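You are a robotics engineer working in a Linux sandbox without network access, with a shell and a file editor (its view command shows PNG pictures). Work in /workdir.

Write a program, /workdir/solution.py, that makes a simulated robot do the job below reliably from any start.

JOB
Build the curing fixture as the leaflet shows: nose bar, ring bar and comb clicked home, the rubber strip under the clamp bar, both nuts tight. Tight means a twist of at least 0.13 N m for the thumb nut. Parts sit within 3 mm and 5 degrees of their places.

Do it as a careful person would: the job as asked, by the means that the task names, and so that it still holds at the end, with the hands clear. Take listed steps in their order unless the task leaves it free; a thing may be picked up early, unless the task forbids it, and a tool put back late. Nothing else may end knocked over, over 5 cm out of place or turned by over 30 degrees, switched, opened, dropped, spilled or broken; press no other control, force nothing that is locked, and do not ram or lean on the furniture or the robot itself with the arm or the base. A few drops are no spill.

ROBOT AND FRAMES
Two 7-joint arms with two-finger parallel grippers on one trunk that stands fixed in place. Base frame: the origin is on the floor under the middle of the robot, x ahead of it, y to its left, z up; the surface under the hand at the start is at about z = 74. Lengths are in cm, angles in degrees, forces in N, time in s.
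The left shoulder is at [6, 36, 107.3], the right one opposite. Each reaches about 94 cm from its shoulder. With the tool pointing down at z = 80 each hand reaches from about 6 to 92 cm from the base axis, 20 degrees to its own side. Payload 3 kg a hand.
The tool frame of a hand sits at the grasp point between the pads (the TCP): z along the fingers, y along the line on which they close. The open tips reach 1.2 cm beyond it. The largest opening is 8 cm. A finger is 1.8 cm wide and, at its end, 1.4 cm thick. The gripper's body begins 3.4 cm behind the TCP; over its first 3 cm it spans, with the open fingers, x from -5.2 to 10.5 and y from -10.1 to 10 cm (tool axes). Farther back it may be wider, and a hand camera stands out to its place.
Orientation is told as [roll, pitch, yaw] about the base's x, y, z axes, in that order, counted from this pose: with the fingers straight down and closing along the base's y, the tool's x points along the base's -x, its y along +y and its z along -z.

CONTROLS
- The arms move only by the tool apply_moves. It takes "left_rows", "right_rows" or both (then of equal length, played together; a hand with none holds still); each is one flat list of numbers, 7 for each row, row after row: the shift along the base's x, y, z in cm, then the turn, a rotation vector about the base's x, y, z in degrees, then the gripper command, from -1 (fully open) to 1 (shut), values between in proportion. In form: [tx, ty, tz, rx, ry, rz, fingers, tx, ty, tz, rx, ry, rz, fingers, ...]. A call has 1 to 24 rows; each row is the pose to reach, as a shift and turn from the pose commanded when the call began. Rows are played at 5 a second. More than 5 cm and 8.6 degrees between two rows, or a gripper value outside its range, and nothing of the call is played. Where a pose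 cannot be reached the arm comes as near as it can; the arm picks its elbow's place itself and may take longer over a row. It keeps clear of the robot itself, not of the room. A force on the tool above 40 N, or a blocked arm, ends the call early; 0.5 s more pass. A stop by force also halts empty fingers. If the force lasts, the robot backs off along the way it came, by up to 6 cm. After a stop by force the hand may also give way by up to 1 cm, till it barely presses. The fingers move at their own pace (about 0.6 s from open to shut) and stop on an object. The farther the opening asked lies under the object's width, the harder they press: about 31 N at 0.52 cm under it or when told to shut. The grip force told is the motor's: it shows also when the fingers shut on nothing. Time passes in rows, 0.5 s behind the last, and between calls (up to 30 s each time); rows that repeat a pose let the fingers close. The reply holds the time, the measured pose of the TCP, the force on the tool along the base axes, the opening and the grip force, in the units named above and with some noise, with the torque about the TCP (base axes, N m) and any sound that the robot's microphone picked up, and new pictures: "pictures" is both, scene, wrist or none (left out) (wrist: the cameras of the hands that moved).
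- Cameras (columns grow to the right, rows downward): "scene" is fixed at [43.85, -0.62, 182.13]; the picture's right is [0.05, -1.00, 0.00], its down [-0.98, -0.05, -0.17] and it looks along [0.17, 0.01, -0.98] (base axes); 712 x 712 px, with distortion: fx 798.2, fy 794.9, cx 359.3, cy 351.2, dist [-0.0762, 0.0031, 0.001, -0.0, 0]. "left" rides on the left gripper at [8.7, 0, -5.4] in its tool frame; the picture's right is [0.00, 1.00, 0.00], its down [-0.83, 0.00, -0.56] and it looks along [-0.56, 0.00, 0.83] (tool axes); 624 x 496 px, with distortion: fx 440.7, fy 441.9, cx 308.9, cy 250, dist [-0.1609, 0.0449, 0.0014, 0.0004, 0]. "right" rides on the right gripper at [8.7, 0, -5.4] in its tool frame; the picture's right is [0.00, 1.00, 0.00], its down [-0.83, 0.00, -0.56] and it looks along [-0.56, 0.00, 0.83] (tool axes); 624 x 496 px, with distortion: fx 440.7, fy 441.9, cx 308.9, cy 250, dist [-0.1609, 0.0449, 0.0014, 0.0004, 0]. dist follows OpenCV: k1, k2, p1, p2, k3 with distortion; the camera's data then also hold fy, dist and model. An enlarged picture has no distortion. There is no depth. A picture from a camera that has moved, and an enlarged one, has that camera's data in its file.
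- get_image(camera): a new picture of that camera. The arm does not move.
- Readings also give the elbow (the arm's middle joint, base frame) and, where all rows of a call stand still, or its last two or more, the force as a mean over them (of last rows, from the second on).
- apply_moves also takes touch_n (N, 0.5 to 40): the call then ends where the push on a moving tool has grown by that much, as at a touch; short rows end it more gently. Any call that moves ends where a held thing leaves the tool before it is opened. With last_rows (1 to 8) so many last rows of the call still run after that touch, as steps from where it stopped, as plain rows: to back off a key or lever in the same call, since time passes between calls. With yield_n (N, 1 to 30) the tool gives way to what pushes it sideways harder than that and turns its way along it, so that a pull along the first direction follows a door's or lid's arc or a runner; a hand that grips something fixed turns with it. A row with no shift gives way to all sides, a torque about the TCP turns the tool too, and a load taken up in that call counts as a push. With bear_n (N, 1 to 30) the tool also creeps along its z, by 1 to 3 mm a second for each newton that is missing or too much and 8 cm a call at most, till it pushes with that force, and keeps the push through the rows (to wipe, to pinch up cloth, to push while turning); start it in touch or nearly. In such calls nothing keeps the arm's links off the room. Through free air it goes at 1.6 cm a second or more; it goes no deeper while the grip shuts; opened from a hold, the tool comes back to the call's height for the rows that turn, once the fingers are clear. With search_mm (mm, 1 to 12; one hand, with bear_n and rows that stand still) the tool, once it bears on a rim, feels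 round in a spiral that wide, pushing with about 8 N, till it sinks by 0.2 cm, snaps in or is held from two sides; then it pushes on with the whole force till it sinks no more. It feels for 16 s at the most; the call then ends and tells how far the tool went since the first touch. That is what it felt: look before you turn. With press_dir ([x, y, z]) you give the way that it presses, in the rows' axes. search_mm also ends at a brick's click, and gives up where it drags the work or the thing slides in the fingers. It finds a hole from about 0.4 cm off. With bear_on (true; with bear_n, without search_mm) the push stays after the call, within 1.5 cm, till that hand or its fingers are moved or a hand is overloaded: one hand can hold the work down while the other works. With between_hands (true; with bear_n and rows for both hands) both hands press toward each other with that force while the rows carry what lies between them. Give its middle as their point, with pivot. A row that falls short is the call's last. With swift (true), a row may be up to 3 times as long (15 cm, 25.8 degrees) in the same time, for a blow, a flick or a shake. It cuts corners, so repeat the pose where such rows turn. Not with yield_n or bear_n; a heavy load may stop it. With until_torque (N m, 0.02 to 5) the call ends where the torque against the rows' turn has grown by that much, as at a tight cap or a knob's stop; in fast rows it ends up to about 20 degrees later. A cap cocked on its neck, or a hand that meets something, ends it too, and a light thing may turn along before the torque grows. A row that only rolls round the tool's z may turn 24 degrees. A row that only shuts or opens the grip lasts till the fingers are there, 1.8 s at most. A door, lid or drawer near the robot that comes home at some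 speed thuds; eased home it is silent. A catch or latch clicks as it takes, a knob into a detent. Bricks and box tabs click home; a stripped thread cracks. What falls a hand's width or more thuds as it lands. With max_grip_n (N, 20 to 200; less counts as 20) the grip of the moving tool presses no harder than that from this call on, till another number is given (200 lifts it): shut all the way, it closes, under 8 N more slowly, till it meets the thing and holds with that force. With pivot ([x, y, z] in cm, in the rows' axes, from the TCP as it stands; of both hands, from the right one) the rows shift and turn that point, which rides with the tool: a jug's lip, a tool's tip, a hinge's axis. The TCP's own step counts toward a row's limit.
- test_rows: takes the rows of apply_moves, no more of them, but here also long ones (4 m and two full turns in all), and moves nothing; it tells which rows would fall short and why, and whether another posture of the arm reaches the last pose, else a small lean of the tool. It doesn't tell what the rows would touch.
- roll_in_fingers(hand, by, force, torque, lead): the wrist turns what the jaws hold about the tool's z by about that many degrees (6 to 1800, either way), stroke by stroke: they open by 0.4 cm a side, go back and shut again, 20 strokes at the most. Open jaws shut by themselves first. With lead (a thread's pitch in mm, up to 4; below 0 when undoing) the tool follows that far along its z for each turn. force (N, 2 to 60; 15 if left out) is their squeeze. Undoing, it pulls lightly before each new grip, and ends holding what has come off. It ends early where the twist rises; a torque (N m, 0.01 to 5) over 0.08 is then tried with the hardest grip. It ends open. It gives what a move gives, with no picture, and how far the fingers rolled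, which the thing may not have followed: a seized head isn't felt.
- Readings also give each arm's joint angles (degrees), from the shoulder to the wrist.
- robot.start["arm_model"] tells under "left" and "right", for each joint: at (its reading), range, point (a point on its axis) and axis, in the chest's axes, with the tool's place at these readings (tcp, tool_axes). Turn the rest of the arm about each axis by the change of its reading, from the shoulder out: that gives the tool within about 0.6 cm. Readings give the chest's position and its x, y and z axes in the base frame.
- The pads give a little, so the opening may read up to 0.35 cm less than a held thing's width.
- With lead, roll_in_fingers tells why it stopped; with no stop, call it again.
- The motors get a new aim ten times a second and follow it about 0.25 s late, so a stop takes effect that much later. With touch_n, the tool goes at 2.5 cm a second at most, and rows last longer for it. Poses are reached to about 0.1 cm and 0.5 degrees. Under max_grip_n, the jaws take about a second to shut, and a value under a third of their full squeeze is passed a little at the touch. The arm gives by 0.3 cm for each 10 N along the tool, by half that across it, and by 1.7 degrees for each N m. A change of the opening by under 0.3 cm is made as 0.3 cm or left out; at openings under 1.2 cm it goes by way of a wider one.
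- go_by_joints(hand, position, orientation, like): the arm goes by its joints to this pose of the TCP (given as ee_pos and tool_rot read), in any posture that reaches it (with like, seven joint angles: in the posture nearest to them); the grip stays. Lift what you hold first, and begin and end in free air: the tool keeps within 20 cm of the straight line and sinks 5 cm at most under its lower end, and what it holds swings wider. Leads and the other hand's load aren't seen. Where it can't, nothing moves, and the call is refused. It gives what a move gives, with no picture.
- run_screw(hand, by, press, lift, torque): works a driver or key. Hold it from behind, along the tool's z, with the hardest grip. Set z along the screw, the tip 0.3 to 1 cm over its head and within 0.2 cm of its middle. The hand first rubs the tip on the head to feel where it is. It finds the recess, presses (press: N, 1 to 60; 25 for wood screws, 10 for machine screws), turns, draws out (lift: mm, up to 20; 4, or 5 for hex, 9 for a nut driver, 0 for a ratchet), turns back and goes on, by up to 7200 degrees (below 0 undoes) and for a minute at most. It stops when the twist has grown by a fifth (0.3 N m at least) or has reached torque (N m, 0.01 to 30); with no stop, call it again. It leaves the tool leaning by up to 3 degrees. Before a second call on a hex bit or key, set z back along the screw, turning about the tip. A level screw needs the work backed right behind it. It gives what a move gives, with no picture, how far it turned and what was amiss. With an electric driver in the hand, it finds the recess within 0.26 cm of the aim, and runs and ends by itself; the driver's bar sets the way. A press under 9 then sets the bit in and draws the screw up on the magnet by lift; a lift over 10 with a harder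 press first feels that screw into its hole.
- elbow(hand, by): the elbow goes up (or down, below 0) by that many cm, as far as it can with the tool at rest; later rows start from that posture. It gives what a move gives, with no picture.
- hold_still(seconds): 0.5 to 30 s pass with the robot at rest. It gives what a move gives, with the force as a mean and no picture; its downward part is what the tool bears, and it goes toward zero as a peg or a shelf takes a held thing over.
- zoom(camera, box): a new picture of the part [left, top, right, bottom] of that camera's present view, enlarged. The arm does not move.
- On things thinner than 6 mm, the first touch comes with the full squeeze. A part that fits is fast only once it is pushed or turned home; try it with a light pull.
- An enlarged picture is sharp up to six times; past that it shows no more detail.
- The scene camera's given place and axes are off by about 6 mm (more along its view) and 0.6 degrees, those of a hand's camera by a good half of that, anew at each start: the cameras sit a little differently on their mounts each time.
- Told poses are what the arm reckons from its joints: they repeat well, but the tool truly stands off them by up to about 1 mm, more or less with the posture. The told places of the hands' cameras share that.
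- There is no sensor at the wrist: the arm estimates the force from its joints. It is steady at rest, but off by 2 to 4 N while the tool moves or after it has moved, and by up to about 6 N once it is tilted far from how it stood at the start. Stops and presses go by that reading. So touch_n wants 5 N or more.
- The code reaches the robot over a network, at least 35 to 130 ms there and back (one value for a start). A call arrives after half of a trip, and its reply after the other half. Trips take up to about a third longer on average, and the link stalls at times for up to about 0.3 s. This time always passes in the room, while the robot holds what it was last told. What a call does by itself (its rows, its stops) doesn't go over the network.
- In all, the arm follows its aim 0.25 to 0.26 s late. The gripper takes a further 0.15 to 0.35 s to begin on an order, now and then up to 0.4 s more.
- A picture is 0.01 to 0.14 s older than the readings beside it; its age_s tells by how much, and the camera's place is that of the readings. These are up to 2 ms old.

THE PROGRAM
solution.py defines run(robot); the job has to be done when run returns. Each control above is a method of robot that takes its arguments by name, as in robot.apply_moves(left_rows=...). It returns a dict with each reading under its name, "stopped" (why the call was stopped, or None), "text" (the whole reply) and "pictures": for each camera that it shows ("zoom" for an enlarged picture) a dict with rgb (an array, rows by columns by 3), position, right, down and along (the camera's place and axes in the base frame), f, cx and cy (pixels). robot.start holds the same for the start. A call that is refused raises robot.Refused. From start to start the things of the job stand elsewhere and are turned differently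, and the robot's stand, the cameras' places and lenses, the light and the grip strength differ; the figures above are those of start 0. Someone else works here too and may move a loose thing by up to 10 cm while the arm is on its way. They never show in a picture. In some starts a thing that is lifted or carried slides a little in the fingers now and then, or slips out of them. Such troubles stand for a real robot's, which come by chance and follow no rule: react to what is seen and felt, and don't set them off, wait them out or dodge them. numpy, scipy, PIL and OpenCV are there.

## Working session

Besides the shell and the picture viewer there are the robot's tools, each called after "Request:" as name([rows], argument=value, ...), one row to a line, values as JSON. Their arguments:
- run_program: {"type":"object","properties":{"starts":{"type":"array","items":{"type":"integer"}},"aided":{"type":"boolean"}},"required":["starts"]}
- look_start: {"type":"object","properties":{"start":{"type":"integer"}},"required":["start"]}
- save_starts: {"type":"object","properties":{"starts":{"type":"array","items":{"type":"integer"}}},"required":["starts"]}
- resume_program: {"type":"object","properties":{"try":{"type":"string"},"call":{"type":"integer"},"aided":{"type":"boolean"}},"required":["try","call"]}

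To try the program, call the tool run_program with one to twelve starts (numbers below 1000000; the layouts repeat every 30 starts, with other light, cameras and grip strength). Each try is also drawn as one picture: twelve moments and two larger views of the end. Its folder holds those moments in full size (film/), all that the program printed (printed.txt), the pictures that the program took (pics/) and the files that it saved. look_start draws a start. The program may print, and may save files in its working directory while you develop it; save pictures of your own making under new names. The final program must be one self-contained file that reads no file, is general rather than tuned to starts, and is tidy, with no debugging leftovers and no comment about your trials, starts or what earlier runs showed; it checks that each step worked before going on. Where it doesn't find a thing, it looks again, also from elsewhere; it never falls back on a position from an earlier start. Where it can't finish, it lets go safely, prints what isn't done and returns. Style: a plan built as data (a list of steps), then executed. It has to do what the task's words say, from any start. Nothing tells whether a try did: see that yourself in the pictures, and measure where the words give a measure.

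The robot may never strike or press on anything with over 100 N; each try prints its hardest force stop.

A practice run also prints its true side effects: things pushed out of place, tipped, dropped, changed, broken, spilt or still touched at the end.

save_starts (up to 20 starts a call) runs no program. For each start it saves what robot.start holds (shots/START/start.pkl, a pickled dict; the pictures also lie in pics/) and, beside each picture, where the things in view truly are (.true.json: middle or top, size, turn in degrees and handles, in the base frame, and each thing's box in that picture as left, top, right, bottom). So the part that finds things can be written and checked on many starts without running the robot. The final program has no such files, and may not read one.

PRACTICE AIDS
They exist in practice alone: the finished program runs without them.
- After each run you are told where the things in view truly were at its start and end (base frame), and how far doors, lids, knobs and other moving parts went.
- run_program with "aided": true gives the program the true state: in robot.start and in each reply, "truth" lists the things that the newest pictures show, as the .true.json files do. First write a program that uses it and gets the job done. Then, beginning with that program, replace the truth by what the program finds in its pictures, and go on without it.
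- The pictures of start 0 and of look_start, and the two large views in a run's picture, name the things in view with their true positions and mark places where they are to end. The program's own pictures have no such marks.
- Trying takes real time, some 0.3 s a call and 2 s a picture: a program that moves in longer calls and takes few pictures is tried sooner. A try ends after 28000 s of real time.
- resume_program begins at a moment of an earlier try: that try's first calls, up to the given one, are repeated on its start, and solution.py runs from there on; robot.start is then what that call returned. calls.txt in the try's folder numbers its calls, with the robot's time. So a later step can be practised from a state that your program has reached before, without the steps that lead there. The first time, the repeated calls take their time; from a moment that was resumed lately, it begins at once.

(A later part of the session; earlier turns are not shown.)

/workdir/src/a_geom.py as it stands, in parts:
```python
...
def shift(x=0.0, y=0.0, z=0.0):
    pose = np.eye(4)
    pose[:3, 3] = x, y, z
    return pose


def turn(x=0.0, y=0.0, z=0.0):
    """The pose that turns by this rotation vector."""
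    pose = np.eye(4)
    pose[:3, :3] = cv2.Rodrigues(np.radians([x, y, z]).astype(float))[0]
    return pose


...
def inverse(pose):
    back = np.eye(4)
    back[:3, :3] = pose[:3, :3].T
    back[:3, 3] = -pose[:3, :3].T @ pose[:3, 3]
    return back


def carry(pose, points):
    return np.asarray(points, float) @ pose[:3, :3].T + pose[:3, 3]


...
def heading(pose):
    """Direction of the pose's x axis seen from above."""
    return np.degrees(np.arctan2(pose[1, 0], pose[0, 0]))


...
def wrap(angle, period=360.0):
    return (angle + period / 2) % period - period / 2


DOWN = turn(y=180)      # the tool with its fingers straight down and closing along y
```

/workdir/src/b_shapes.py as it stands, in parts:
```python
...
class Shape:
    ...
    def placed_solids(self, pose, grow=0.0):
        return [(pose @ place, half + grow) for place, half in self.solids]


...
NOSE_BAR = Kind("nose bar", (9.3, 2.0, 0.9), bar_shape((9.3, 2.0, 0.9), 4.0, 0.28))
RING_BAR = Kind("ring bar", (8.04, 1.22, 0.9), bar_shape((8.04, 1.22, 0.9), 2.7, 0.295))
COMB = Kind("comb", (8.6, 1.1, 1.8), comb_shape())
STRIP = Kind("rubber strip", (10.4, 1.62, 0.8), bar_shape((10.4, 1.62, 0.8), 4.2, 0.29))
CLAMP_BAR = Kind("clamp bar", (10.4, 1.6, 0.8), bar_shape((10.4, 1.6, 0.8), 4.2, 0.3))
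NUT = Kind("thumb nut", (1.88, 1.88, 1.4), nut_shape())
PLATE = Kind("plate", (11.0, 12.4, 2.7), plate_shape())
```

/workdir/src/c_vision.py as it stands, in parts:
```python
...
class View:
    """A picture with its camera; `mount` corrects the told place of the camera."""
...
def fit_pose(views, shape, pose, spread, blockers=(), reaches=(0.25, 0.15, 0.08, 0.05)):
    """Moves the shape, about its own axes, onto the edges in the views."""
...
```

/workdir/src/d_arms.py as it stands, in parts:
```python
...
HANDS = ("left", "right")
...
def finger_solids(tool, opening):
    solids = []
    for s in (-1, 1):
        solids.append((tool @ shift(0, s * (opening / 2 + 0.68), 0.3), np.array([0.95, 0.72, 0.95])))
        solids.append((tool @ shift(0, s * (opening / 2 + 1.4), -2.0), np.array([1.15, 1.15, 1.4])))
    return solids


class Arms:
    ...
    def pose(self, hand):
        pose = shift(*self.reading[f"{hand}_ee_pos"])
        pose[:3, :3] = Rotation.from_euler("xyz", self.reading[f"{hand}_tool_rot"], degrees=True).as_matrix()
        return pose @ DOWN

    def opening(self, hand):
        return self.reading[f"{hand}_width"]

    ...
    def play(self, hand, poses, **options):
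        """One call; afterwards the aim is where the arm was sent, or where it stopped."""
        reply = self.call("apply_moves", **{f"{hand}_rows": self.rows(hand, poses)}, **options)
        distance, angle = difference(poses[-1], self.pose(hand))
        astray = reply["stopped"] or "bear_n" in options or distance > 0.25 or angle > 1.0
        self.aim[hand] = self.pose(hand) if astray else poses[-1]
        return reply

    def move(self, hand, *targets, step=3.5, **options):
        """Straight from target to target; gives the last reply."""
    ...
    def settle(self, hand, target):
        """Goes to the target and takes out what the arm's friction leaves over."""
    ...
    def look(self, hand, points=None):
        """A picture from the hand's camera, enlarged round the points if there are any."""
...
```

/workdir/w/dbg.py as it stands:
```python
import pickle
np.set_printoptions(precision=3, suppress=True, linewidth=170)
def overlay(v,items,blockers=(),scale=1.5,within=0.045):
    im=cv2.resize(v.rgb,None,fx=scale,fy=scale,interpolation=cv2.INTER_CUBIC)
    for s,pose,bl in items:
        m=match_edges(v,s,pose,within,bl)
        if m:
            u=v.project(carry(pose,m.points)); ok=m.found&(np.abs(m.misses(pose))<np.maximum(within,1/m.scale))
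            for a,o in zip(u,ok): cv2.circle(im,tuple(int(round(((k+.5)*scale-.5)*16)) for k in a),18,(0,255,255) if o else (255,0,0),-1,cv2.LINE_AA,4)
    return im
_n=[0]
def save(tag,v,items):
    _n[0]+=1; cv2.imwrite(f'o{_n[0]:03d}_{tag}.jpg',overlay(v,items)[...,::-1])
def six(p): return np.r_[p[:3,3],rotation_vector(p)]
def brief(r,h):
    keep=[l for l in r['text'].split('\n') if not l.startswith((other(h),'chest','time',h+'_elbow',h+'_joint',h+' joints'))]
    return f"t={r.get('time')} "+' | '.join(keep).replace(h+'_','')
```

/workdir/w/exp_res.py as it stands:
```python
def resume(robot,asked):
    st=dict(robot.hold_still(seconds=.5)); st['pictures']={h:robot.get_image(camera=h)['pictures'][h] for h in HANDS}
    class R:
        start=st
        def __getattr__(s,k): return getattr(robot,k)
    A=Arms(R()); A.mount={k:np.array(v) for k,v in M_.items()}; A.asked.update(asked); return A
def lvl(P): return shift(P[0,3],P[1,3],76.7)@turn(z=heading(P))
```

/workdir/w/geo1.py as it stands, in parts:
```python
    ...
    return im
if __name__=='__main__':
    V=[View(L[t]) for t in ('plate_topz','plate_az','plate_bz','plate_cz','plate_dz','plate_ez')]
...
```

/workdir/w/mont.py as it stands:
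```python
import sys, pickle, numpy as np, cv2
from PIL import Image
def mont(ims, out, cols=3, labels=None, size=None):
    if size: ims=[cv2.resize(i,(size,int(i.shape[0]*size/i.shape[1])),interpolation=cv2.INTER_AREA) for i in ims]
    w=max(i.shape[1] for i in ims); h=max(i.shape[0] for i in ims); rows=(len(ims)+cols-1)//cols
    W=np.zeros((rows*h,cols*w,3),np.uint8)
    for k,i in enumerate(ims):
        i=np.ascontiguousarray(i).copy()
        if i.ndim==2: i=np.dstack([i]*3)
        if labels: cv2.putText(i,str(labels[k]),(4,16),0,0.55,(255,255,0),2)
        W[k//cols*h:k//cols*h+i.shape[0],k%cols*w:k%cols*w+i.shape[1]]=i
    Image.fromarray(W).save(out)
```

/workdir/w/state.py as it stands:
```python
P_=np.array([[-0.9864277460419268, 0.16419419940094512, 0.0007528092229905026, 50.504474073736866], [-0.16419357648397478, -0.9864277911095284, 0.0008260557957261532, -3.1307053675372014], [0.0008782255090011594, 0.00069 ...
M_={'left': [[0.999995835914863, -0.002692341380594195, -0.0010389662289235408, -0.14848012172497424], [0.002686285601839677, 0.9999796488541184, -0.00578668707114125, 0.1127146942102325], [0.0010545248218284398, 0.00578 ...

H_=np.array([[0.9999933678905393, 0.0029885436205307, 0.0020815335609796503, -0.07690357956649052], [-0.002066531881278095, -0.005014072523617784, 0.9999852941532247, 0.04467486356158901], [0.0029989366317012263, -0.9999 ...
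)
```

Request:
resume_program(try="013_start1", call=220, aided=true)

```text
start 1: the program ran to its end; ended at 540 s after 85 calls; force stops 0; side effects: cf nose is still touched; picture: runs/014_start1/film.png
truly, at the start (base frame, cm): fixture plate middle [50.5, -3.4, 76.6], turned -170.0 degrees; rubber strip middle [55.1, 11.7, 74.4], turned -110.0 degrees; clamp bar middle [62.2, 30.1, 74.4], turned -60.0 degrees; slotted nose bar middle [40.4, -17.4, 74.4], turned 145.0 degrees; brass ring bar middle [66.8, 21.8, 74.4], turned -177.0 degrees; cord comb middle [57.5, -23.4, 74.5], turned -135.0 degrees; thumb nut middle [64.2, 4.0, 74.7], turned -137.0 degrees; thumb nut middle [62.4, -0.4, 74.7], turned 53.0 degrees; blue connector middle [59.0, 43.0, 77.2], turned -90.0 degrees; beige connector middle [59.0, 46.2, 77.2], turned -90.0 degrees; blue connector middle [59.0, 49.4, 77.2], turned -90.0 degrees; teal connector middle [59.0, 52.6, 77.2], turned -90.0 degrees; connector rack middle [59.0, 51.0, 74.8], turned -90.0 degrees; beige connector middle [59.0, 55.8, 77.2], turned -90.0 degrees; holder knob middle [68.5, 55.0, 75.4], turned -90.0 degrees; leaflet middle [85.1, -1.2, 87.3], turned -84.0 degrees
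truly, at the end (base frame, cm): fixture plate middle [50.3, -3.4, 76.6], turned -170.0 degrees; rubber strip middle [49.5, 1.2, 77.1], turned -170.0 degrees; clamp bar middle [49.5, 1.3, 77.9], turned 10.0 degrees; slotted nose bar middle [51.2, -8.1, 77.2], turned -170.0 degrees; brass ring bar middle [50.6, -5.0, 77.2], turned -170.0 degrees; cord comb middle [50.1, -2.0, 77.7], turned -170.0 degrees; thumb nut middle [64.2, 4.0, 74.7], turned -137.0 degrees; thumb nut middle [45.4, 0.5, 79.0], turned -60.0 degrees; leaflet middle [85.1, -1.2, 87.3], turned -84.0 degrees; blue connector middle [59.0, 43.0, 77.2], turned -90.0 degrees
.0, [45.3, 0.4, 79.0])]
0.08 w 1.7 rolled 30.1 tz 0.07 -0.03 1.7 None  [('fixtu', -170.0, [50.3, -3.4, 76.6]), ('thumb', 13.0, [45.4, 0.5, 79.0])]
0.1 w 1.8 rolled 29.9 tz 0.06 0.03 1.8 None  [('fixtu', -170.0, [50.3, -3.4, 76.6]), ('thumb', -17.0, [45.4, 0.5, 79.0])]
0.13 w 1.8 rolled 18.2 tz -0.01 0.02 1.7 None stopped in row 10 (left hand): the torque grew by the amount asked; th [('fixtu', -170.0, [50.3, -3.4, 76.6]), ('thumb', -20.0, [45.4, 0.5, 79.0])]
0.13 w 1.8 rolled 29.6 tz 0.07 -0.01 1.7 None  [('fixtu', -170.0, [50.3, -3.4, 76.6]), ('thumb', -31.0, [45.3, 0.4, 79.0])]
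0.16 w 1.8 rolled 0.6 tz 0.02 0.08 1.8 None stopped in row 2 (left hand): the torque grew by the amount asked; the [('fixtu', -170.0, [50.3, -3.4, 76.6]), ('thumb', -34.0, [45.3, 0.4, 79.0])]
0.16 w 1.77 rolled 0.9 tz 0.11 0.0 1.77 None stopped in row 2 (left hand): the torque grew by the amount asked; the [('fixtu', -170.0, [50.3, -3.4, 76.6]), ('thumb', -35.0, [45.4, 0.4, 79.1])]
0.2 w 1.77 rolled 1.7 tz 0.0 0.04 1.77 None stopped in row 3 (left hand): the torque grew by the amount asked; the [('fixtu', -170.0, [50.3, -3.4, 76.6]), ('thumb', -37.0, [45.4, 0.5, 79.0])]
0.2 w 1.77 rolled 7.7 tz 0.06 0.02 1.77 None stopped in row 5 (left hand): the torque grew by the amount asked; the [('fixtu', -170.0, [50.3, -3.4, 76.6]), ('thumb', -45.0, [45.4, 0.5, 79.0])]
0.25 w 1.7 rolled 29.7 tz 0.12 0.04 1.8 None  [('fixtu', -170.0, [50.3, -3.4, 76.6]), ('thumb', -56.0, [45.4, 0.5, 79.0])]
0.25 w 1.73 rolled 11.8 tz -0.07 0.0 1.7 None stopped in row 7 (left hand): the torque grew by the amount asked; the [('fixtu', -170.0, [50.3, -3.4, 76.6]), ('thumb', -56.0, [45.4, 0.5, 79.0])]
0.3 w 1.73 rolled 11.6 tz -0.02 0.0 1.7 None stopped in row 7 (left hand): the torque grew by the amount asked; the [('fixtu', -170.0, [50.3, -3.4, 76.6]), ('thumb', -56.0, [45.4, 0.5, 79.0])]
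0.3 w 1.73 rolled 11.1 tz 0.05 0.1 1.7 None stopped in row 7 (left hand): the torque grew by the amount asked; the [('fixtu', -170.0, [50.3, -3.4, 76.6]), ('thumb', -56.0, [45.4, 0.5, 79.0])]
0.4 w 1.77 rolled 29.4 tz 0.02 0.22 1.8 None  [('fixtu', -170.0, [50.4, -3.4, 76.6]), ('thumb', -58.0, [45.4, 0.5, 79.0])]
0.5 w 1.77 rolled 29.7 tz -0.02 0.22 1.8 None  [('fixtu', -170.0, [50.3, -3.4, 76.6]), ('thumb', -59.0, [45.4, 0.5, 79.0])]
0.7 w 1.77 rolled 16.7 tz -0.24 0.23 1.7 None stopped in row 10 (left hand): the torque grew by the amount asked; th [('fixtu', -170.0, [50.3, -3.4, 76.6]), ('thumb', -60.0, [45.4, 0.5, 79.0])]
```

```bash
cd /workdir; cut -c1-260 runs/014_start1/printed.txt | head -5
```

```text
{'name': 'fixture plate', 'centre': [50.3, -3.5, 76.6], 'size': [11.0, 12.4, 5.2], 'yaw': -170.0, 'tilt': 0, 'foot_top_z': [74.0, 79.2]}
[('fixtu', -170.0, [50.3, -3.5, 76.6]), ('thumb', 44.0, [45.3, 0.4, 79.0])]
0.05 w 1.7 rolled 1.2 tz 0.02 0.12 1.7 None stopped in row 3 (left hand): the torque grew by the amount asked; the [('fixtu', -170.0, [50.3, -3.5, 76.6]), ('thumb', 43.0, [45.3, 0.4, 79.0])]
0.08 w 1.7 rolled 30.1 tz 0.07 -0.03 1.7 None  [('fixtu', -170.0, [50.3, -3.4, 76.6]), ('thumb', 13.0, [45.4, 0.5, 79.0])]
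0.1 w 1.8 rolled 29.9 tz 0.06 0.03 1.8 None  [('fixtu', -170.0, [50.3, -3.4, 76.6]), ('thumb', -17.0, [45.4, 0.5, 79.0])]
```

```bash
cd /workdir; sed -n '139,160p' runs/010_start1/calls.txt | tr '\n' ';'; cat > w/exp9.py <<'EOF'
def run(robot):
    A=resume(robot,{'right':0}); h='right'
    G=A.aim[h]; print(brief(A.reading,h))
    H=inverse(G)@shift(G[0,3],G[1,3],G[2,3]-1.0)@turn(z=heading(G@DOWN)); P=shift(50.5,-3.25,76.7)@turn(z=-170.3)
    for off,opts in (((.1,0),{}),((0,.1),{}),((.1,0),dict(search_mm=4)),((.22,0),{}),((.25,0),dict(search_mm=4)),((0,.25),dict(search_mm=4)),((-.25,-.2),dict(search_mm=5))):
        A.move(h,shift(z=.4)@G); T=A.pose(h); bl=finger_solids(T,A.opening(h)); v=A.look(h)
        q=fit_pose([v],STRIP.shape,T@H,[.3,.1,.05,.1,.3,1],bl); H=inverse(T)@q
        P=lvl(fit_pose([v],PLATE.shape,P,[1,1,.02,.05,.05,3],bl+STRIP.shape.placed_solids(q,.05)+[s for k,y in ((NOSE_BAR,4.8),(RING_BAR,1.6)) for s in k.shape.placed_solids(P@shift(0,y,.5),.05)]+COMB.shape.placed_solids(P@shift(0,-1.4,.95),.05)))
        want=P@shift(0,-4.7,0)@turn(z=180); print('plate',six(P)[[0,1,5]],'H',six(H@DOWN))
        G=shift(*(want[:3,3]-q[:3,3])*[1,1,0])@shift(z=-.4)@T; G=G@turn(z=-wrap(heading(want)-heading(q),180))
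        A.settle(h,G@shift(*off)); z0=A.pose(h)[2,3]
        r=A.play(h,[A.aim[h]]*(3 if opts else 12),bear_n=10,**opts); print(off,opts,'sank',round(z0-A.pose(h)[2,3],2),six(inverse(G)@A.pose(h)),brief(r,h))
        A.move(h,shift(z=z0-A.pose(h)[2,3])@A.pose(h),step=.5); print('   up',brief(A.reading,h))
EOF
cat src/a_geom.py src/b_shapes.py src/c_vision.py src/d_arms.py w/dbg.py w/exp_common.py w/state.py w/exp_res.py w/exp9.py > solution.py
```

```text
139 171.2 s hold_still;140 171.3 s get_image;141 171.4 s get_image;142 174.6 s apply_moves;143 174.7 s get_image;144 176.3 s apply_moves;145 177.3 s apply_moves;146 178.1 s apply_moves;147 178.8 s apply_moves;148 180.6 s apply_moves;149 180.7 s get_image;150 182.0 s apply_moves;151 184.6 s apply_moves;152 184.6 s get_image;153 185.6 s apply_moves;154 186.4 s apply_moves;155 187.2 s apply_moves;156 188.0 s apply_moves;157 189.5 s apply_moves;158 189.6 s get_image;159 191.1 s apply_moves;160 192.8 s apply_moves;
```

Request:
resume_program(try="010_start1", call=156)

```text
start 1: the program ran to its end; ended at 274 s after 53 calls; force stops 0; side effects: cf pad is still touched; picture: runs/015_start1/film.png
truly, at the start (base frame, cm): fixture plate middle [50.5, -3.4, 76.6], turned -170.0 degrees; rubber strip middle [55.1, 11.7, 74.4], turned -110.0 degrees; clamp bar middle [62.2, 30.1, 74.4], turned -60.0 degrees; slotted nose bar middle [40.4, -17.4, 74.4], turned 145.0 degrees; brass ring bar middle [66.8, 21.8, 74.4], turned -177.0 degrees; cord comb middle [57.5, -23.4, 74.5], turned -135.0 degrees; thumb nut middle [64.2, 4.0, 74.7], turned -137.0 degrees; thumb nut middle [62.4, -0.4, 74.7], turned 53.0 degrees; blue connector middle [59.0, 43.0, 77.2], turned -90.0 degrees; beige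 connector middle [59.0, 46.2, 77.2], turned -90.0 degrees; blue connector middle [59.0, 49.4, 77.2], turned -90.0 degrees; teal connector middle [59.0, 52.6, 77.2], turned -90.0 degrees; connector rack middle [59.0, 51.0, 74.8], turned -90.0 degrees; beige connector middle [59.0, 55.8, 77.2], turned -90.0 degrees; holder knob middle [68.5, 55.0, 75.4], turned -90.0 degrees; leaflet middle [85.1, -1.2, 87.3], turned -84.0 degrees
truly, at the end (base frame, cm): fixture plate middle [50.4, -3.2, 76.6], turned -170.0 degrees; rubber strip middle [49.3, 1.0, 79.6], turned -169.0 degrees; clamp bar middle [62.2, 30.1, 74.4], turned -60.0 degrees; slotted nose bar middle [51.2, -7.9, 77.3], turned -170.0 degrees; brass ring bar middle [50.7, -4.7, 77.3], turned -170.0 degrees; cord comb middle [50.1, -1.8, 77.7], turned -170.0 degrees; thumb nut middle [64.2, 4.0, 74.7], turned -137.0 degrees; thumb nut middle [62.4, -0.4, 74.7], turned 53.0 degrees; blue connector middle [59.0, 43.0, 77.2], turned -90.0 degrees; beige connector middle [59.0, 46.2, 77.2], turned -90.0 degrees; blue connector middle [59.0, 49.4, 77.2], turned -90.0 degrees; teal connector middle [59.0, 52.6, 77.2], turned -90.0 degrees; connector rack middle [59.0, 51.0, 74.8], turned -90.0 degrees; beige connector middle [59.0, 55.8, 77.2], turned -90.0 degrees; teal connector middle [59.0, 59.0, 77.2], turned -90.0 degrees; leaflet middle [85.1, -1.2, 87.3], turned -84.0 degrees
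-0.091  0.01   1.077 -0.004 -0.202 -0.247]
(0.22, 0) {} sank 0.3 [ 0.155  0.007  0.251 -0.    -0.2   -0.155] t=225.8 ee_pos: [49.53, 1.19, 80.52] | tool_rot: [0.2, 0.3, 9.0] | force: [-2.5, 0.0, 11.5] | mean force: [-0.25, 0.68, 9.04] | wrist_torque: [-0.52, 0.15, 0.08] | width: 1.43 | grasp_force: 36.2
   up t=226.6 ee_pos: [49.54, 1.2, 80.52] | tool_rot: [0.2, 0.3, 9.0] | force: [1.7, 1.6, 5.2] | wrist_torque: [-0.52, 0.13, 0.1] | width: 1.43 | grasp_force: 36.0
plate [  50.521   -3.398 -170.895] H [-0.112 -0.043  1.093 -0.005 -0.237 -0.114]
(0.25, 0) {'search_mm': 4} sank 2.46 [-0.034  0.023  2.48   0.029  1.406 -1.1  ] t=240.3 ee_pos: [49.67, 1.3, 78.07] | tool_rot: [0.3, 2.2, 10.1] | force: [1.1, 1.5, 0.9] | mean force: [-0.52, 1.67, 7.42] | wrist_torque: [-0.17, 0.08, 0.01] | width: 1.5 | grasp_force: 35.8 | the right tool went since the first touch: [0.21, 0.03, -2.42] | stopped in row 3 (right hand): it sank and bears again, or is held from two sides; the commanded pose is now the measured one
   up t=241.9 ee_pos: [49.65, 1.21, 80.57] | tool_rot: [0.3, 2.2, 10.0] | force: [-0.7, 1.9, -1.7] | wrist_torque: [-0.41, 0.04, 0.06] | width: 1.5 | grasp_force: 35.9
plate [  50.483   -3.428 -169.953] H [ 0.034 -0.044  1.063 -0.005 -0.207  0.224]
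(0, 0.25) {'search_mm': 4} sank 2.53 [ 0.097  0.034  2.533 -0.07   0.511 -0.224] t=250.4 ee_pos: [49.56, 1.27, 78.07] | tool_rot: [0.5, 1.6, 10.5] | force: [0.4, 2.7, 0.1] | mean force: [-0.08, 1.61, 6.18] | wrist_torque: [-0.41, -0.03, 0.11] | width: 1.5 | grasp_force: 36.0 | the right tool went since the first touch: [-0.14, -0.21, -2.44] | stopped in row 3 (right hand): it sank and bears again, or is held from two sides; the commanded pose is now the measured one
   up t=252.2 ee_pos: [49.58, 1.24, 80.65] | tool_rot: [0.5, 1.6, 10.4] | force: [-1.0, 2.2, 0.0] | wrist_torque: [-0.4, -0.06, 0.02] | width: 1.5 | grasp_force: 36.2
plate [  50.441   -3.433 -169.451] H [ 0.022 -0.027  1.029 -0.005 -0.181  0.136]
(-0.25, -0.2) {'search_mm': 5} sank 0.06 [ 0.376 -0.192  0.127  0.305 -0.299 -0.115] t=273.5 ee_pos: [49.28, 0.96, 80.47] | tool_rot: [-0.1, 0.8, 10.8] | force: [2.8, -4.1, 7.8] | mean force: [0.51, 1.64, 8.23] | wrist_torque: [-0.24, 0.11, 0.15] | width: 1.5 | grasp_force: 35.9 | the right tool went since the first touch: [-0.67, -0.15, -0.01]
   up t=274.3 ee_pos: [49.27, 0.97, 80.46] | tool_rot: [-0.1, 0.8, 10.8] | force: [2.6, -4.2, 8.2] | wrist_torque: [-0.23, 0.11, 0.13] | width: 1.5 | grasp_force: 35.8
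```

```bash
cd /workdir; cut -c1-420 runs/015_start1/printed.txt
```

```text
t=189.1 ee_pos: [49.65, 1.35, 80.93] | tool_rot: [0.0, -0.1, 9.3] | force: [0.7, 0.0, -0.2] | mean force: [0.72, 0.04, -0.23] | wrist_torque: [-0.17, 0.13, 0.07] | width: 1.43 | grasp_force: 36.2
plate [  50.544   -3.296 -170.297] H [-0.028 -0.017  1.018 -0.001  0.015 -0.248]
(0.1, 0) {} sank 2.12 [ 0.064 -0.009  2.1   -0.    -0.2   -0.044] t=196.4 ee_pos: [49.66, 1.33, 78.83] | tool_rot: [0.0, -0.2, 9.5] | force: [1.0, 4.7, 5.1] | mean force: [0.55, 4.17, 3.91] | wrist_torque: [-0.26, -0.04, 0.19] | width: 1.43 | grasp_force: 35.9
   up t=198.0 ee_pos: [49.65, 1.29, 80.92] | tool_rot: [0.0, 0.0, 9.2] | force: [-0.1, 0.9, -1.1] | wrist_torque: [-0.27, 0.05, 0.03] | width: 1.43 | grasp_force: 35.9
plate [  50.515   -3.319 -170.553] H [-0.028  0.065  1.042 -0.001 -0.064 -0.368]
(0, 0.1) {} sank 2.5 [ 0.046  0.049  2.541  0.001  0.    -0.221] t=203.6 ee_pos: [49.66, 1.29, 78.31] | tool_rot: [0.1, 0.5, 9.3] | force: [0.3, 1.1, 1.4] | mean force: [0.41, 0.96, 1.48] | wrist_torque: [-0.19, 0.08, 0.12] | width: 1.43 | grasp_force: 36.5
   up t=205.2 ee_pos: [49.65, 1.35, 80.82] | tool_rot: [0.1, 0.5, 9.2] | force: [0.9, 1.1, -1.7] | wrist_torque: [-0.26, 0.23, -0.09] | width: 1.43 | grasp_force: 36.0
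plate [  50.479   -3.359 -170.505] H [-0.049 -0.021  1.058 -0.002 -0.141 -0.401]
(0.1, 0) {'search_mm': 4} sank 2.74 [-0.121 -0.02   2.669  0.101 -0.3   -0.306] t=216.9 ee_pos: [49.76, 1.29, 78.11] | tool_rot: [0.0, 0.2, 9.4] | force: [1.3, 2.8, 1.4] | mean force: [-0.4, 1.44, 7.07] | wrist_torque: [-0.42, 0.16, 0.04] | width: 1.43 | grasp_force: 35.9 | the right tool went since the first touch: [0.23, -0.05, -2.4] | stopped in row 3 (right hand): it sank and bears again, or is held from two side
   up t=218.7 ee_pos: [49.77, 1.26, 80.84] | tool_rot: [0.0, 0.2, 9.3] | force: [0.2, 2.4, -1.2] | wrist_torque: [-0.29, 0.09, 0.03] | width: 1.43 | grasp_force: 35.5
plate [  50.507   -3.408 -170.908] H [-0.091  0.01   1.077 -0.004 -0.202 -0.247]
(0.22, 0) {} sank 0.3 [ 0.155  0.007  0.251 -0.    -0.2   -0.155] t=225.8 ee_pos: [49.53, 1.19, 80.52] | tool_rot: [0.2, 0.3, 9.0] | force: [-2.5, 0.0, 11.5] | mean force: [-0.25, 0.68, 9.04] | wrist_torque: [-0.52, 0.15, 0.08] | width: 1.43 | grasp_force: 36.2
   up t=226.6 ee_pos: [49.54, 1.2, 80.52] | tool_rot: [0.2, 0.3, 9.0] | force: [1.7, 1.6, 5.2] | wrist_torque: [-0.52, 0.13, 0.1] | width: 1.43 | grasp_force: 36.0
plate [  50.521   -3.398 -170.895] H [-0.112 -0.043  1.093 -0.005 -0.237 -0.114]
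(0.25, 0) {'search_mm': 4} sank 2.46 [-0.034  0.023  2.48   0.029  1.406 -1.1  ] t=240.3 ee_pos: [49.67, 1.3, 78.07] | tool_rot: [0.3, 2.2, 10.1] | force: [1.1, 1.5, 0.9] | mean force: [-0.52, 1.67, 7.42] | wrist_torque: [-0.17, 0.08, 0.01] | width: 1.5 | grasp_force: 35.8 | the right tool went since the first touch: [0.21, 0.03, -2.42] | stopped in row 3 (right hand): it sank and bears again, or is held from two sid
   up t=241.9 ee_pos: [49.65, 1.21, 80.57] | tool_rot: [0.3, 2.2, 10.0] | force: [-0.7, 1.9, -1.7] | wrist_torque: [-0.41, 0.04, 0.06] | width: 1.5 | grasp_force: 35.9
plate [  50.483   -3.428 -169.953] H [ 0.034 -0.044  1.063 -0.005 -0.207  0.224]
(0, 0.25) {'search_mm': 4} sank 2.53 [ 0.097  0.034  2.533 -0.07   0.511 -0.224] t=250.4 ee_pos: [49.56, 1.27, 78.07] | tool_rot: [0.5, 1.6, 10.5] | force: [0.4, 2.7, 0.1] | mean force: [-0.08, 1.61, 6.18] | wrist_torque: [-0.41, -0.03, 0.11] | width: 1.5 | grasp_force: 36.0 | the right tool went since the first touch: [-0.14, -0.21, -2.44] | stopped in row 3 (right hand): it sank and bears again, or is held from two
   up t=252.2 ee_pos: [49.58, 1.24, 80.65] | tool_rot: [0.5, 1.6, 10.4] | force: [-1.0, 2.2, 0.0] | wrist_torque: [-0.4, -0.06, 0.02] | width: 1.5 | grasp_force: 36.2
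plate [  50.441   -3.433 -169.451] H [ 0.022 -0.027  1.029 -0.005 -0.181  0.136]
(-0.25, -0.2) {'search_mm': 5} sank 0.06 [ 0.376 -0.192  0.127  0.305 -0.299 -0.115] t=273.5 ee_pos: [49.28, 0.96, 80.47] | tool_rot: [-0.1, 0.8, 10.8] | force: [2.8, -4.1, 7.8] | mean force: [0.51, 1.64, 8.23] | wrist_torque: [-0.24, 0.11, 0.15] | width: 1.5 | grasp_force: 35.9 | the right tool went since the first touch: [-0.67, -0.15, -0.01]
   up t=274.3 ee_pos: [49.27, 0.97, 80.46] | tool_rot: [-0.1, 0.8, 10.8] | force: [2.6, -4.2, 8.2] | wrist_torque: [-0.23, 0.11, 0.13] | width: 1.5 | grasp_force: 35.8
```

```bash
cd /workdir; cat > w/lay.py <<'EOF'
import json,glob
exec(open('src/a_geom.py').read()); exec(open('src/b_shapes.py').read())
def layout(n):
    T={}
    for f in sorted(glob.glob(f'shots/{n}/pics/*scene.true.json')):
        T=json.load(open(f))['things']
    return T
KN={'fixture plate':PLATE,'rubber strip':STRIP,'clamp bar':CLAMP_BAR,'slotted nose bar':NOSE_BAR,'brass ring bar':RING_BAR,'cord comb':COMB,'thumb nut':NUT}
if __name__=='__main__':
    import matplotlib; matplotlib.use('Agg'); import matplotlib.pyplot as plt
    fig,ax=plt.subplots(5,6,figsize=(24,15))
    for n in range(30):
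        a=ax.flat[n]; T=layout(n); cnt=0
        for t in T:
            p=shift(*t['centre'])@turn(z=t['yaw']); s=np.array(t['size'])/2
            if t['name']=='cord comb': s[1]=.9
            c=carry(p,[(-s[0],-s[1],0),(s[0],-s[1],0),(s[0],s[1],0),(-s[0],s[1],0)])
            a.fill(-c[:,1],c[:,0],color={'fixture plate':'brown','rubber strip':'orange','clamp bar':'b','slotted nose bar':'gray','brass ring bar':'y','cord comb':'c','thumb nut':'k'}.get(t['name'],'pink')); cnt+=t['name'] in KN
            if t['name']=='fixture plate':
                q=carry(p,[(0,0,0),(0,6,0)]); a.plot(-q[:,1],q[:,0],'w')
        th=np.linspace(-1.5,1.5,60)
        for sy in(36,-36):
            for r in (70,78): a.plot(-(sy+r*np.sin(th)),6+r*np.cos(th),'g' if r==70 else 'r',lw=.5)
        a.set_xlim(-55,55); a.set_ylim(25,105); a.set_aspect(1); a.set_title(f'{n} ({cnt})')
    plt.tight_layout(); plt.savefig('w/a.png',dpi=80)
EOF
python w/lay.py 2>&1 | tail -3
```

```text
    import matplotlib; matplotlib.use('Agg'); import matplotlib.pyplot as plt
    ^^^^^^^^^^^^^^^^^
ModuleNotFoundError: No module named 'matplotlib'
```

```bash
cd /workdir; cat > w/lay.py <<'EOF'
import json,glob,os
exec(open('src/a_geom.py').read()); exec(open('src/b_shapes.py').read())
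def layout(n):
    T=[]
    for f in sorted(glob.glob(f'shots/{n}/pics/*.true.json')):
        for t in json.load(open(f))['things']:
            if not any(u['name']==t['name'] and u['centre']==t['centre'] for u in T): T.append(t)
    return T
KN={'fixture plate':PLATE,'rubber strip':STRIP,'clamp bar':CLAMP_BAR,'slotted nose bar':NOSE_BAR,'brass ring bar':RING_BAR,'cord comb':COMB,'thumb nut':NUT}
if __name__=='__main__':
    ims=[]; S=3
    def px(c): return np.int32(np.c_[(55-c[:,1])*S,(105-c[:,0])*S])
    for n in range(30):
        T=layout(n); cnt=0; im=np.full((80*S,110*S,3),255,np.uint8)
        for t in T:
            p=shift(*t['centre'])@turn(z=t['yaw']); s=np.array(t['size'])/2
            if t['name']=='cord comb': s[1]=.9
            c=carry(p,[(-s[0],-s[1],0),(s[0],-s[1],0),(s[0],s[1],0),(-s[0],s[1],0)])
            cv2.fillPoly(im,[px(c)],{'fixture plate':(40,40,130),'rubber strip':(0,140,255),'clamp bar':(255,0,0),'slotted nose bar':(128,128,128),'brass ring bar':(0,200,200),'cord comb':(200,200,0),'thumb nut':(0,0,0)}.get(t['name'],(220,200,255))); cnt+=t['name'] in KN
            if t['name']=='fixture plate': cv2.polylines(im,[px(carry(p,[(0,0,0),(0,6,0)]))],0,(255,255,255))
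        th=np.linspace(-1.5,1.5,60)
        for sy in(36,-36):
            for r in (70,78): cv2.polylines(im,[px(np.c_[6+r*np.cos(th),sy+r*np.sin(th)])],0,(0,200,0) if r==70 else (0,0,255))
        cv2.putText(im,f'{n} ({cnt})',(4,230),0,.6,(0,0,0),1); im[0]=0; im[:,0]=0; ims.append(im)
    cv2.imwrite('w/a.png',np.vstack([np.hstack(ims[i*6:i*6+6]) for i in range(5)]))
EOF
python w/lay.py 2>&1 | tail -3
```

```text
(no output)
```

View /workdir/w/a.png

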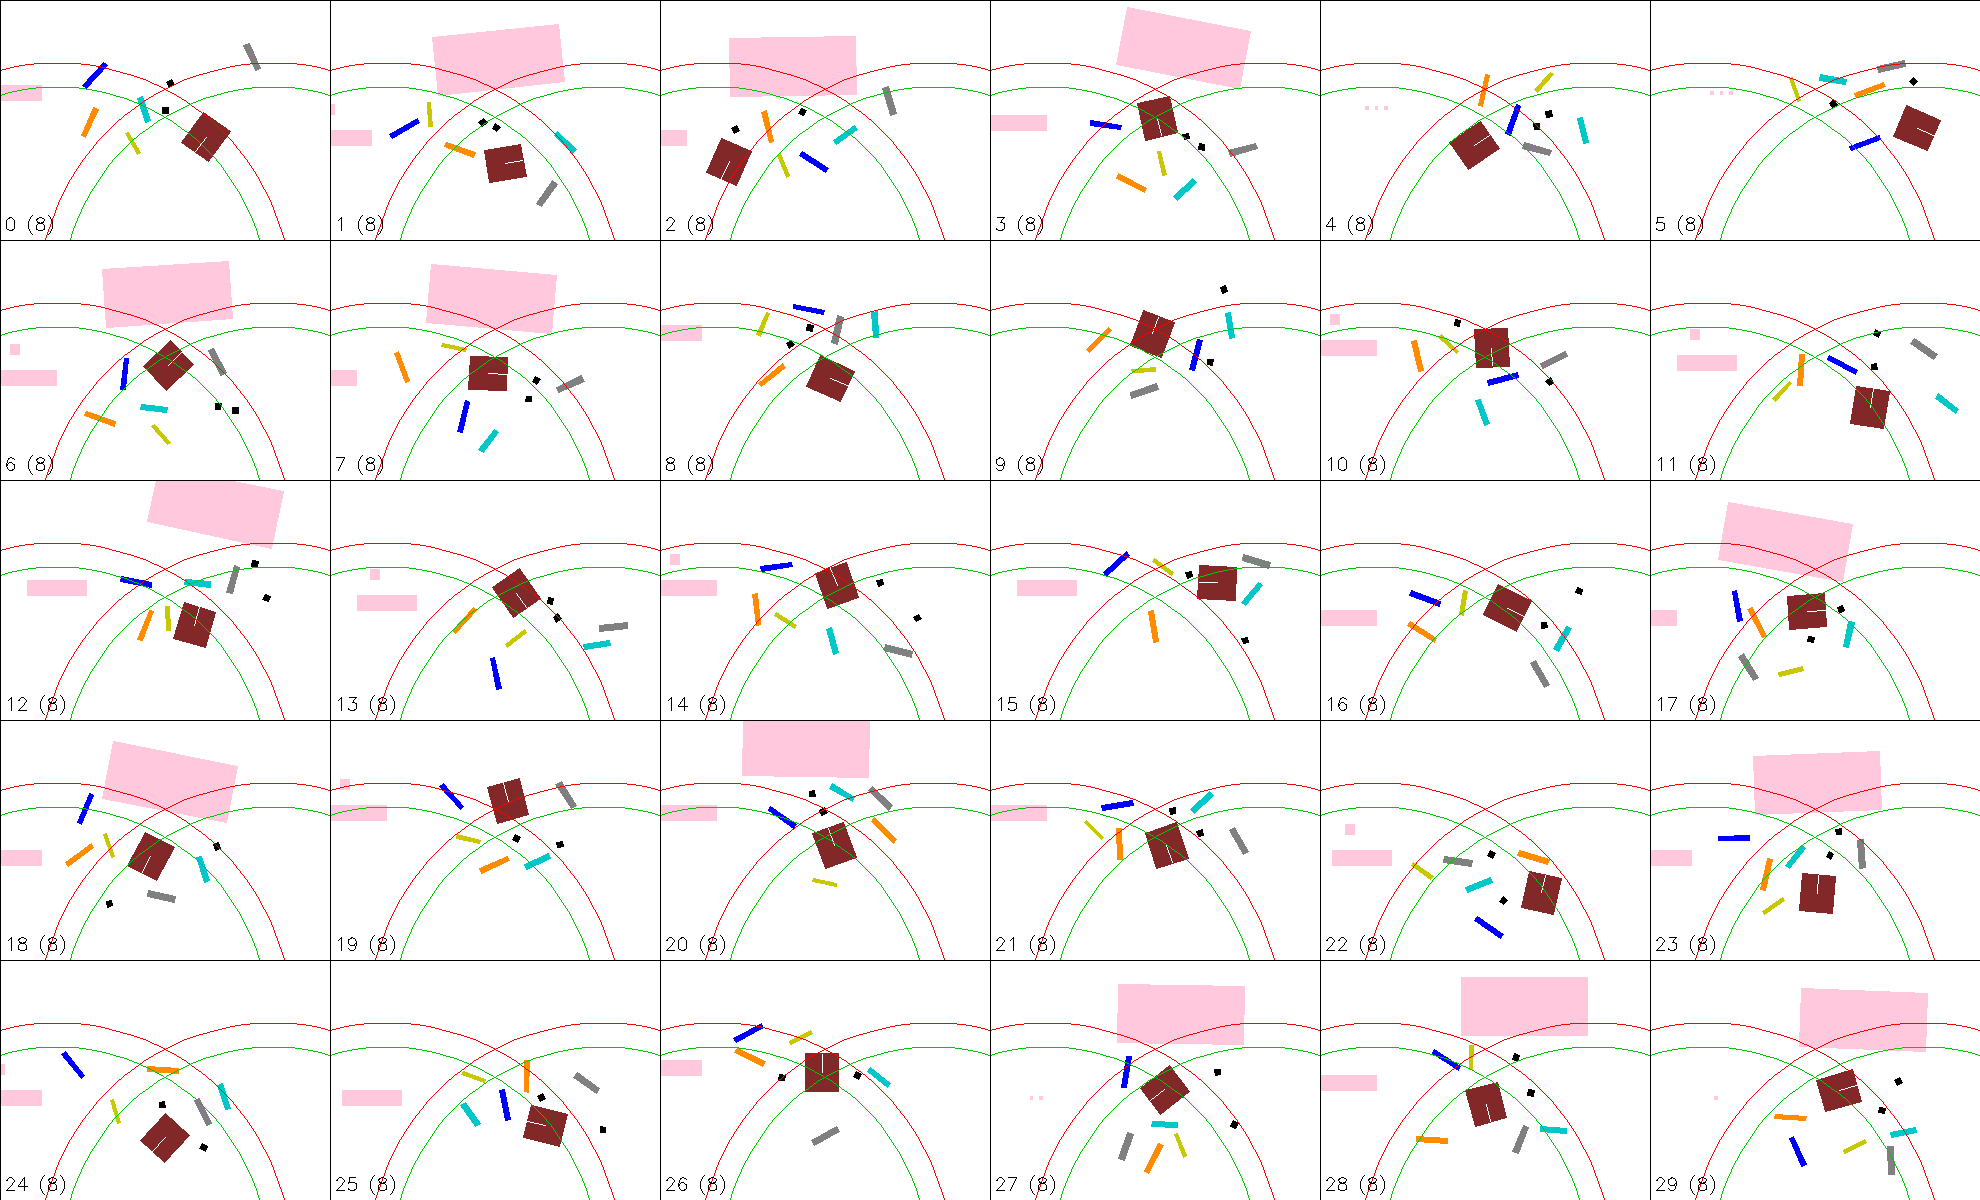

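```bash
cd /workdir; cat > w/col.py <<'EOF'
import sys,pickle; sys.path.insert(0,'w')
for f in ('a_geom','b_shapes','c_vision','d_arms'): exec(open(f'src/{f}.py').read())
from mont import mont
ims=[];lab=[]
for n in range(int(sys.argv[1]),int(sys.argv[2])):
    st=pickle.load(open(f'shots/{n}/start.pkl','rb'))
    for h in HANDS[n%2:n%2+1]:
        v=View(st['pictures'][h]); r,g,b=np.moveaxis(np.log(cv2.GaussianBlur(v.rgb.astype(np.float32),(0,0),1.2)+12),-1,0)
        c=np.dstack([r-g,b-g]); ref=np.median(c[:300].reshape(-1,2),0); d=np.linalg.norm(c-ref,axis=2)
        ims+=[v.rgb,cv2.applyColorMap(np.uint8(np.clip(d/.25,0,1)*255),cv2.COLORMAP_JET)[...,::-1]]; lab+=[n,np.round(ref,2)]
mont(ims,'w/a.png',6,lab,size=320)
EOF
python w/col.py 0 18
```

```text
(no output)
```

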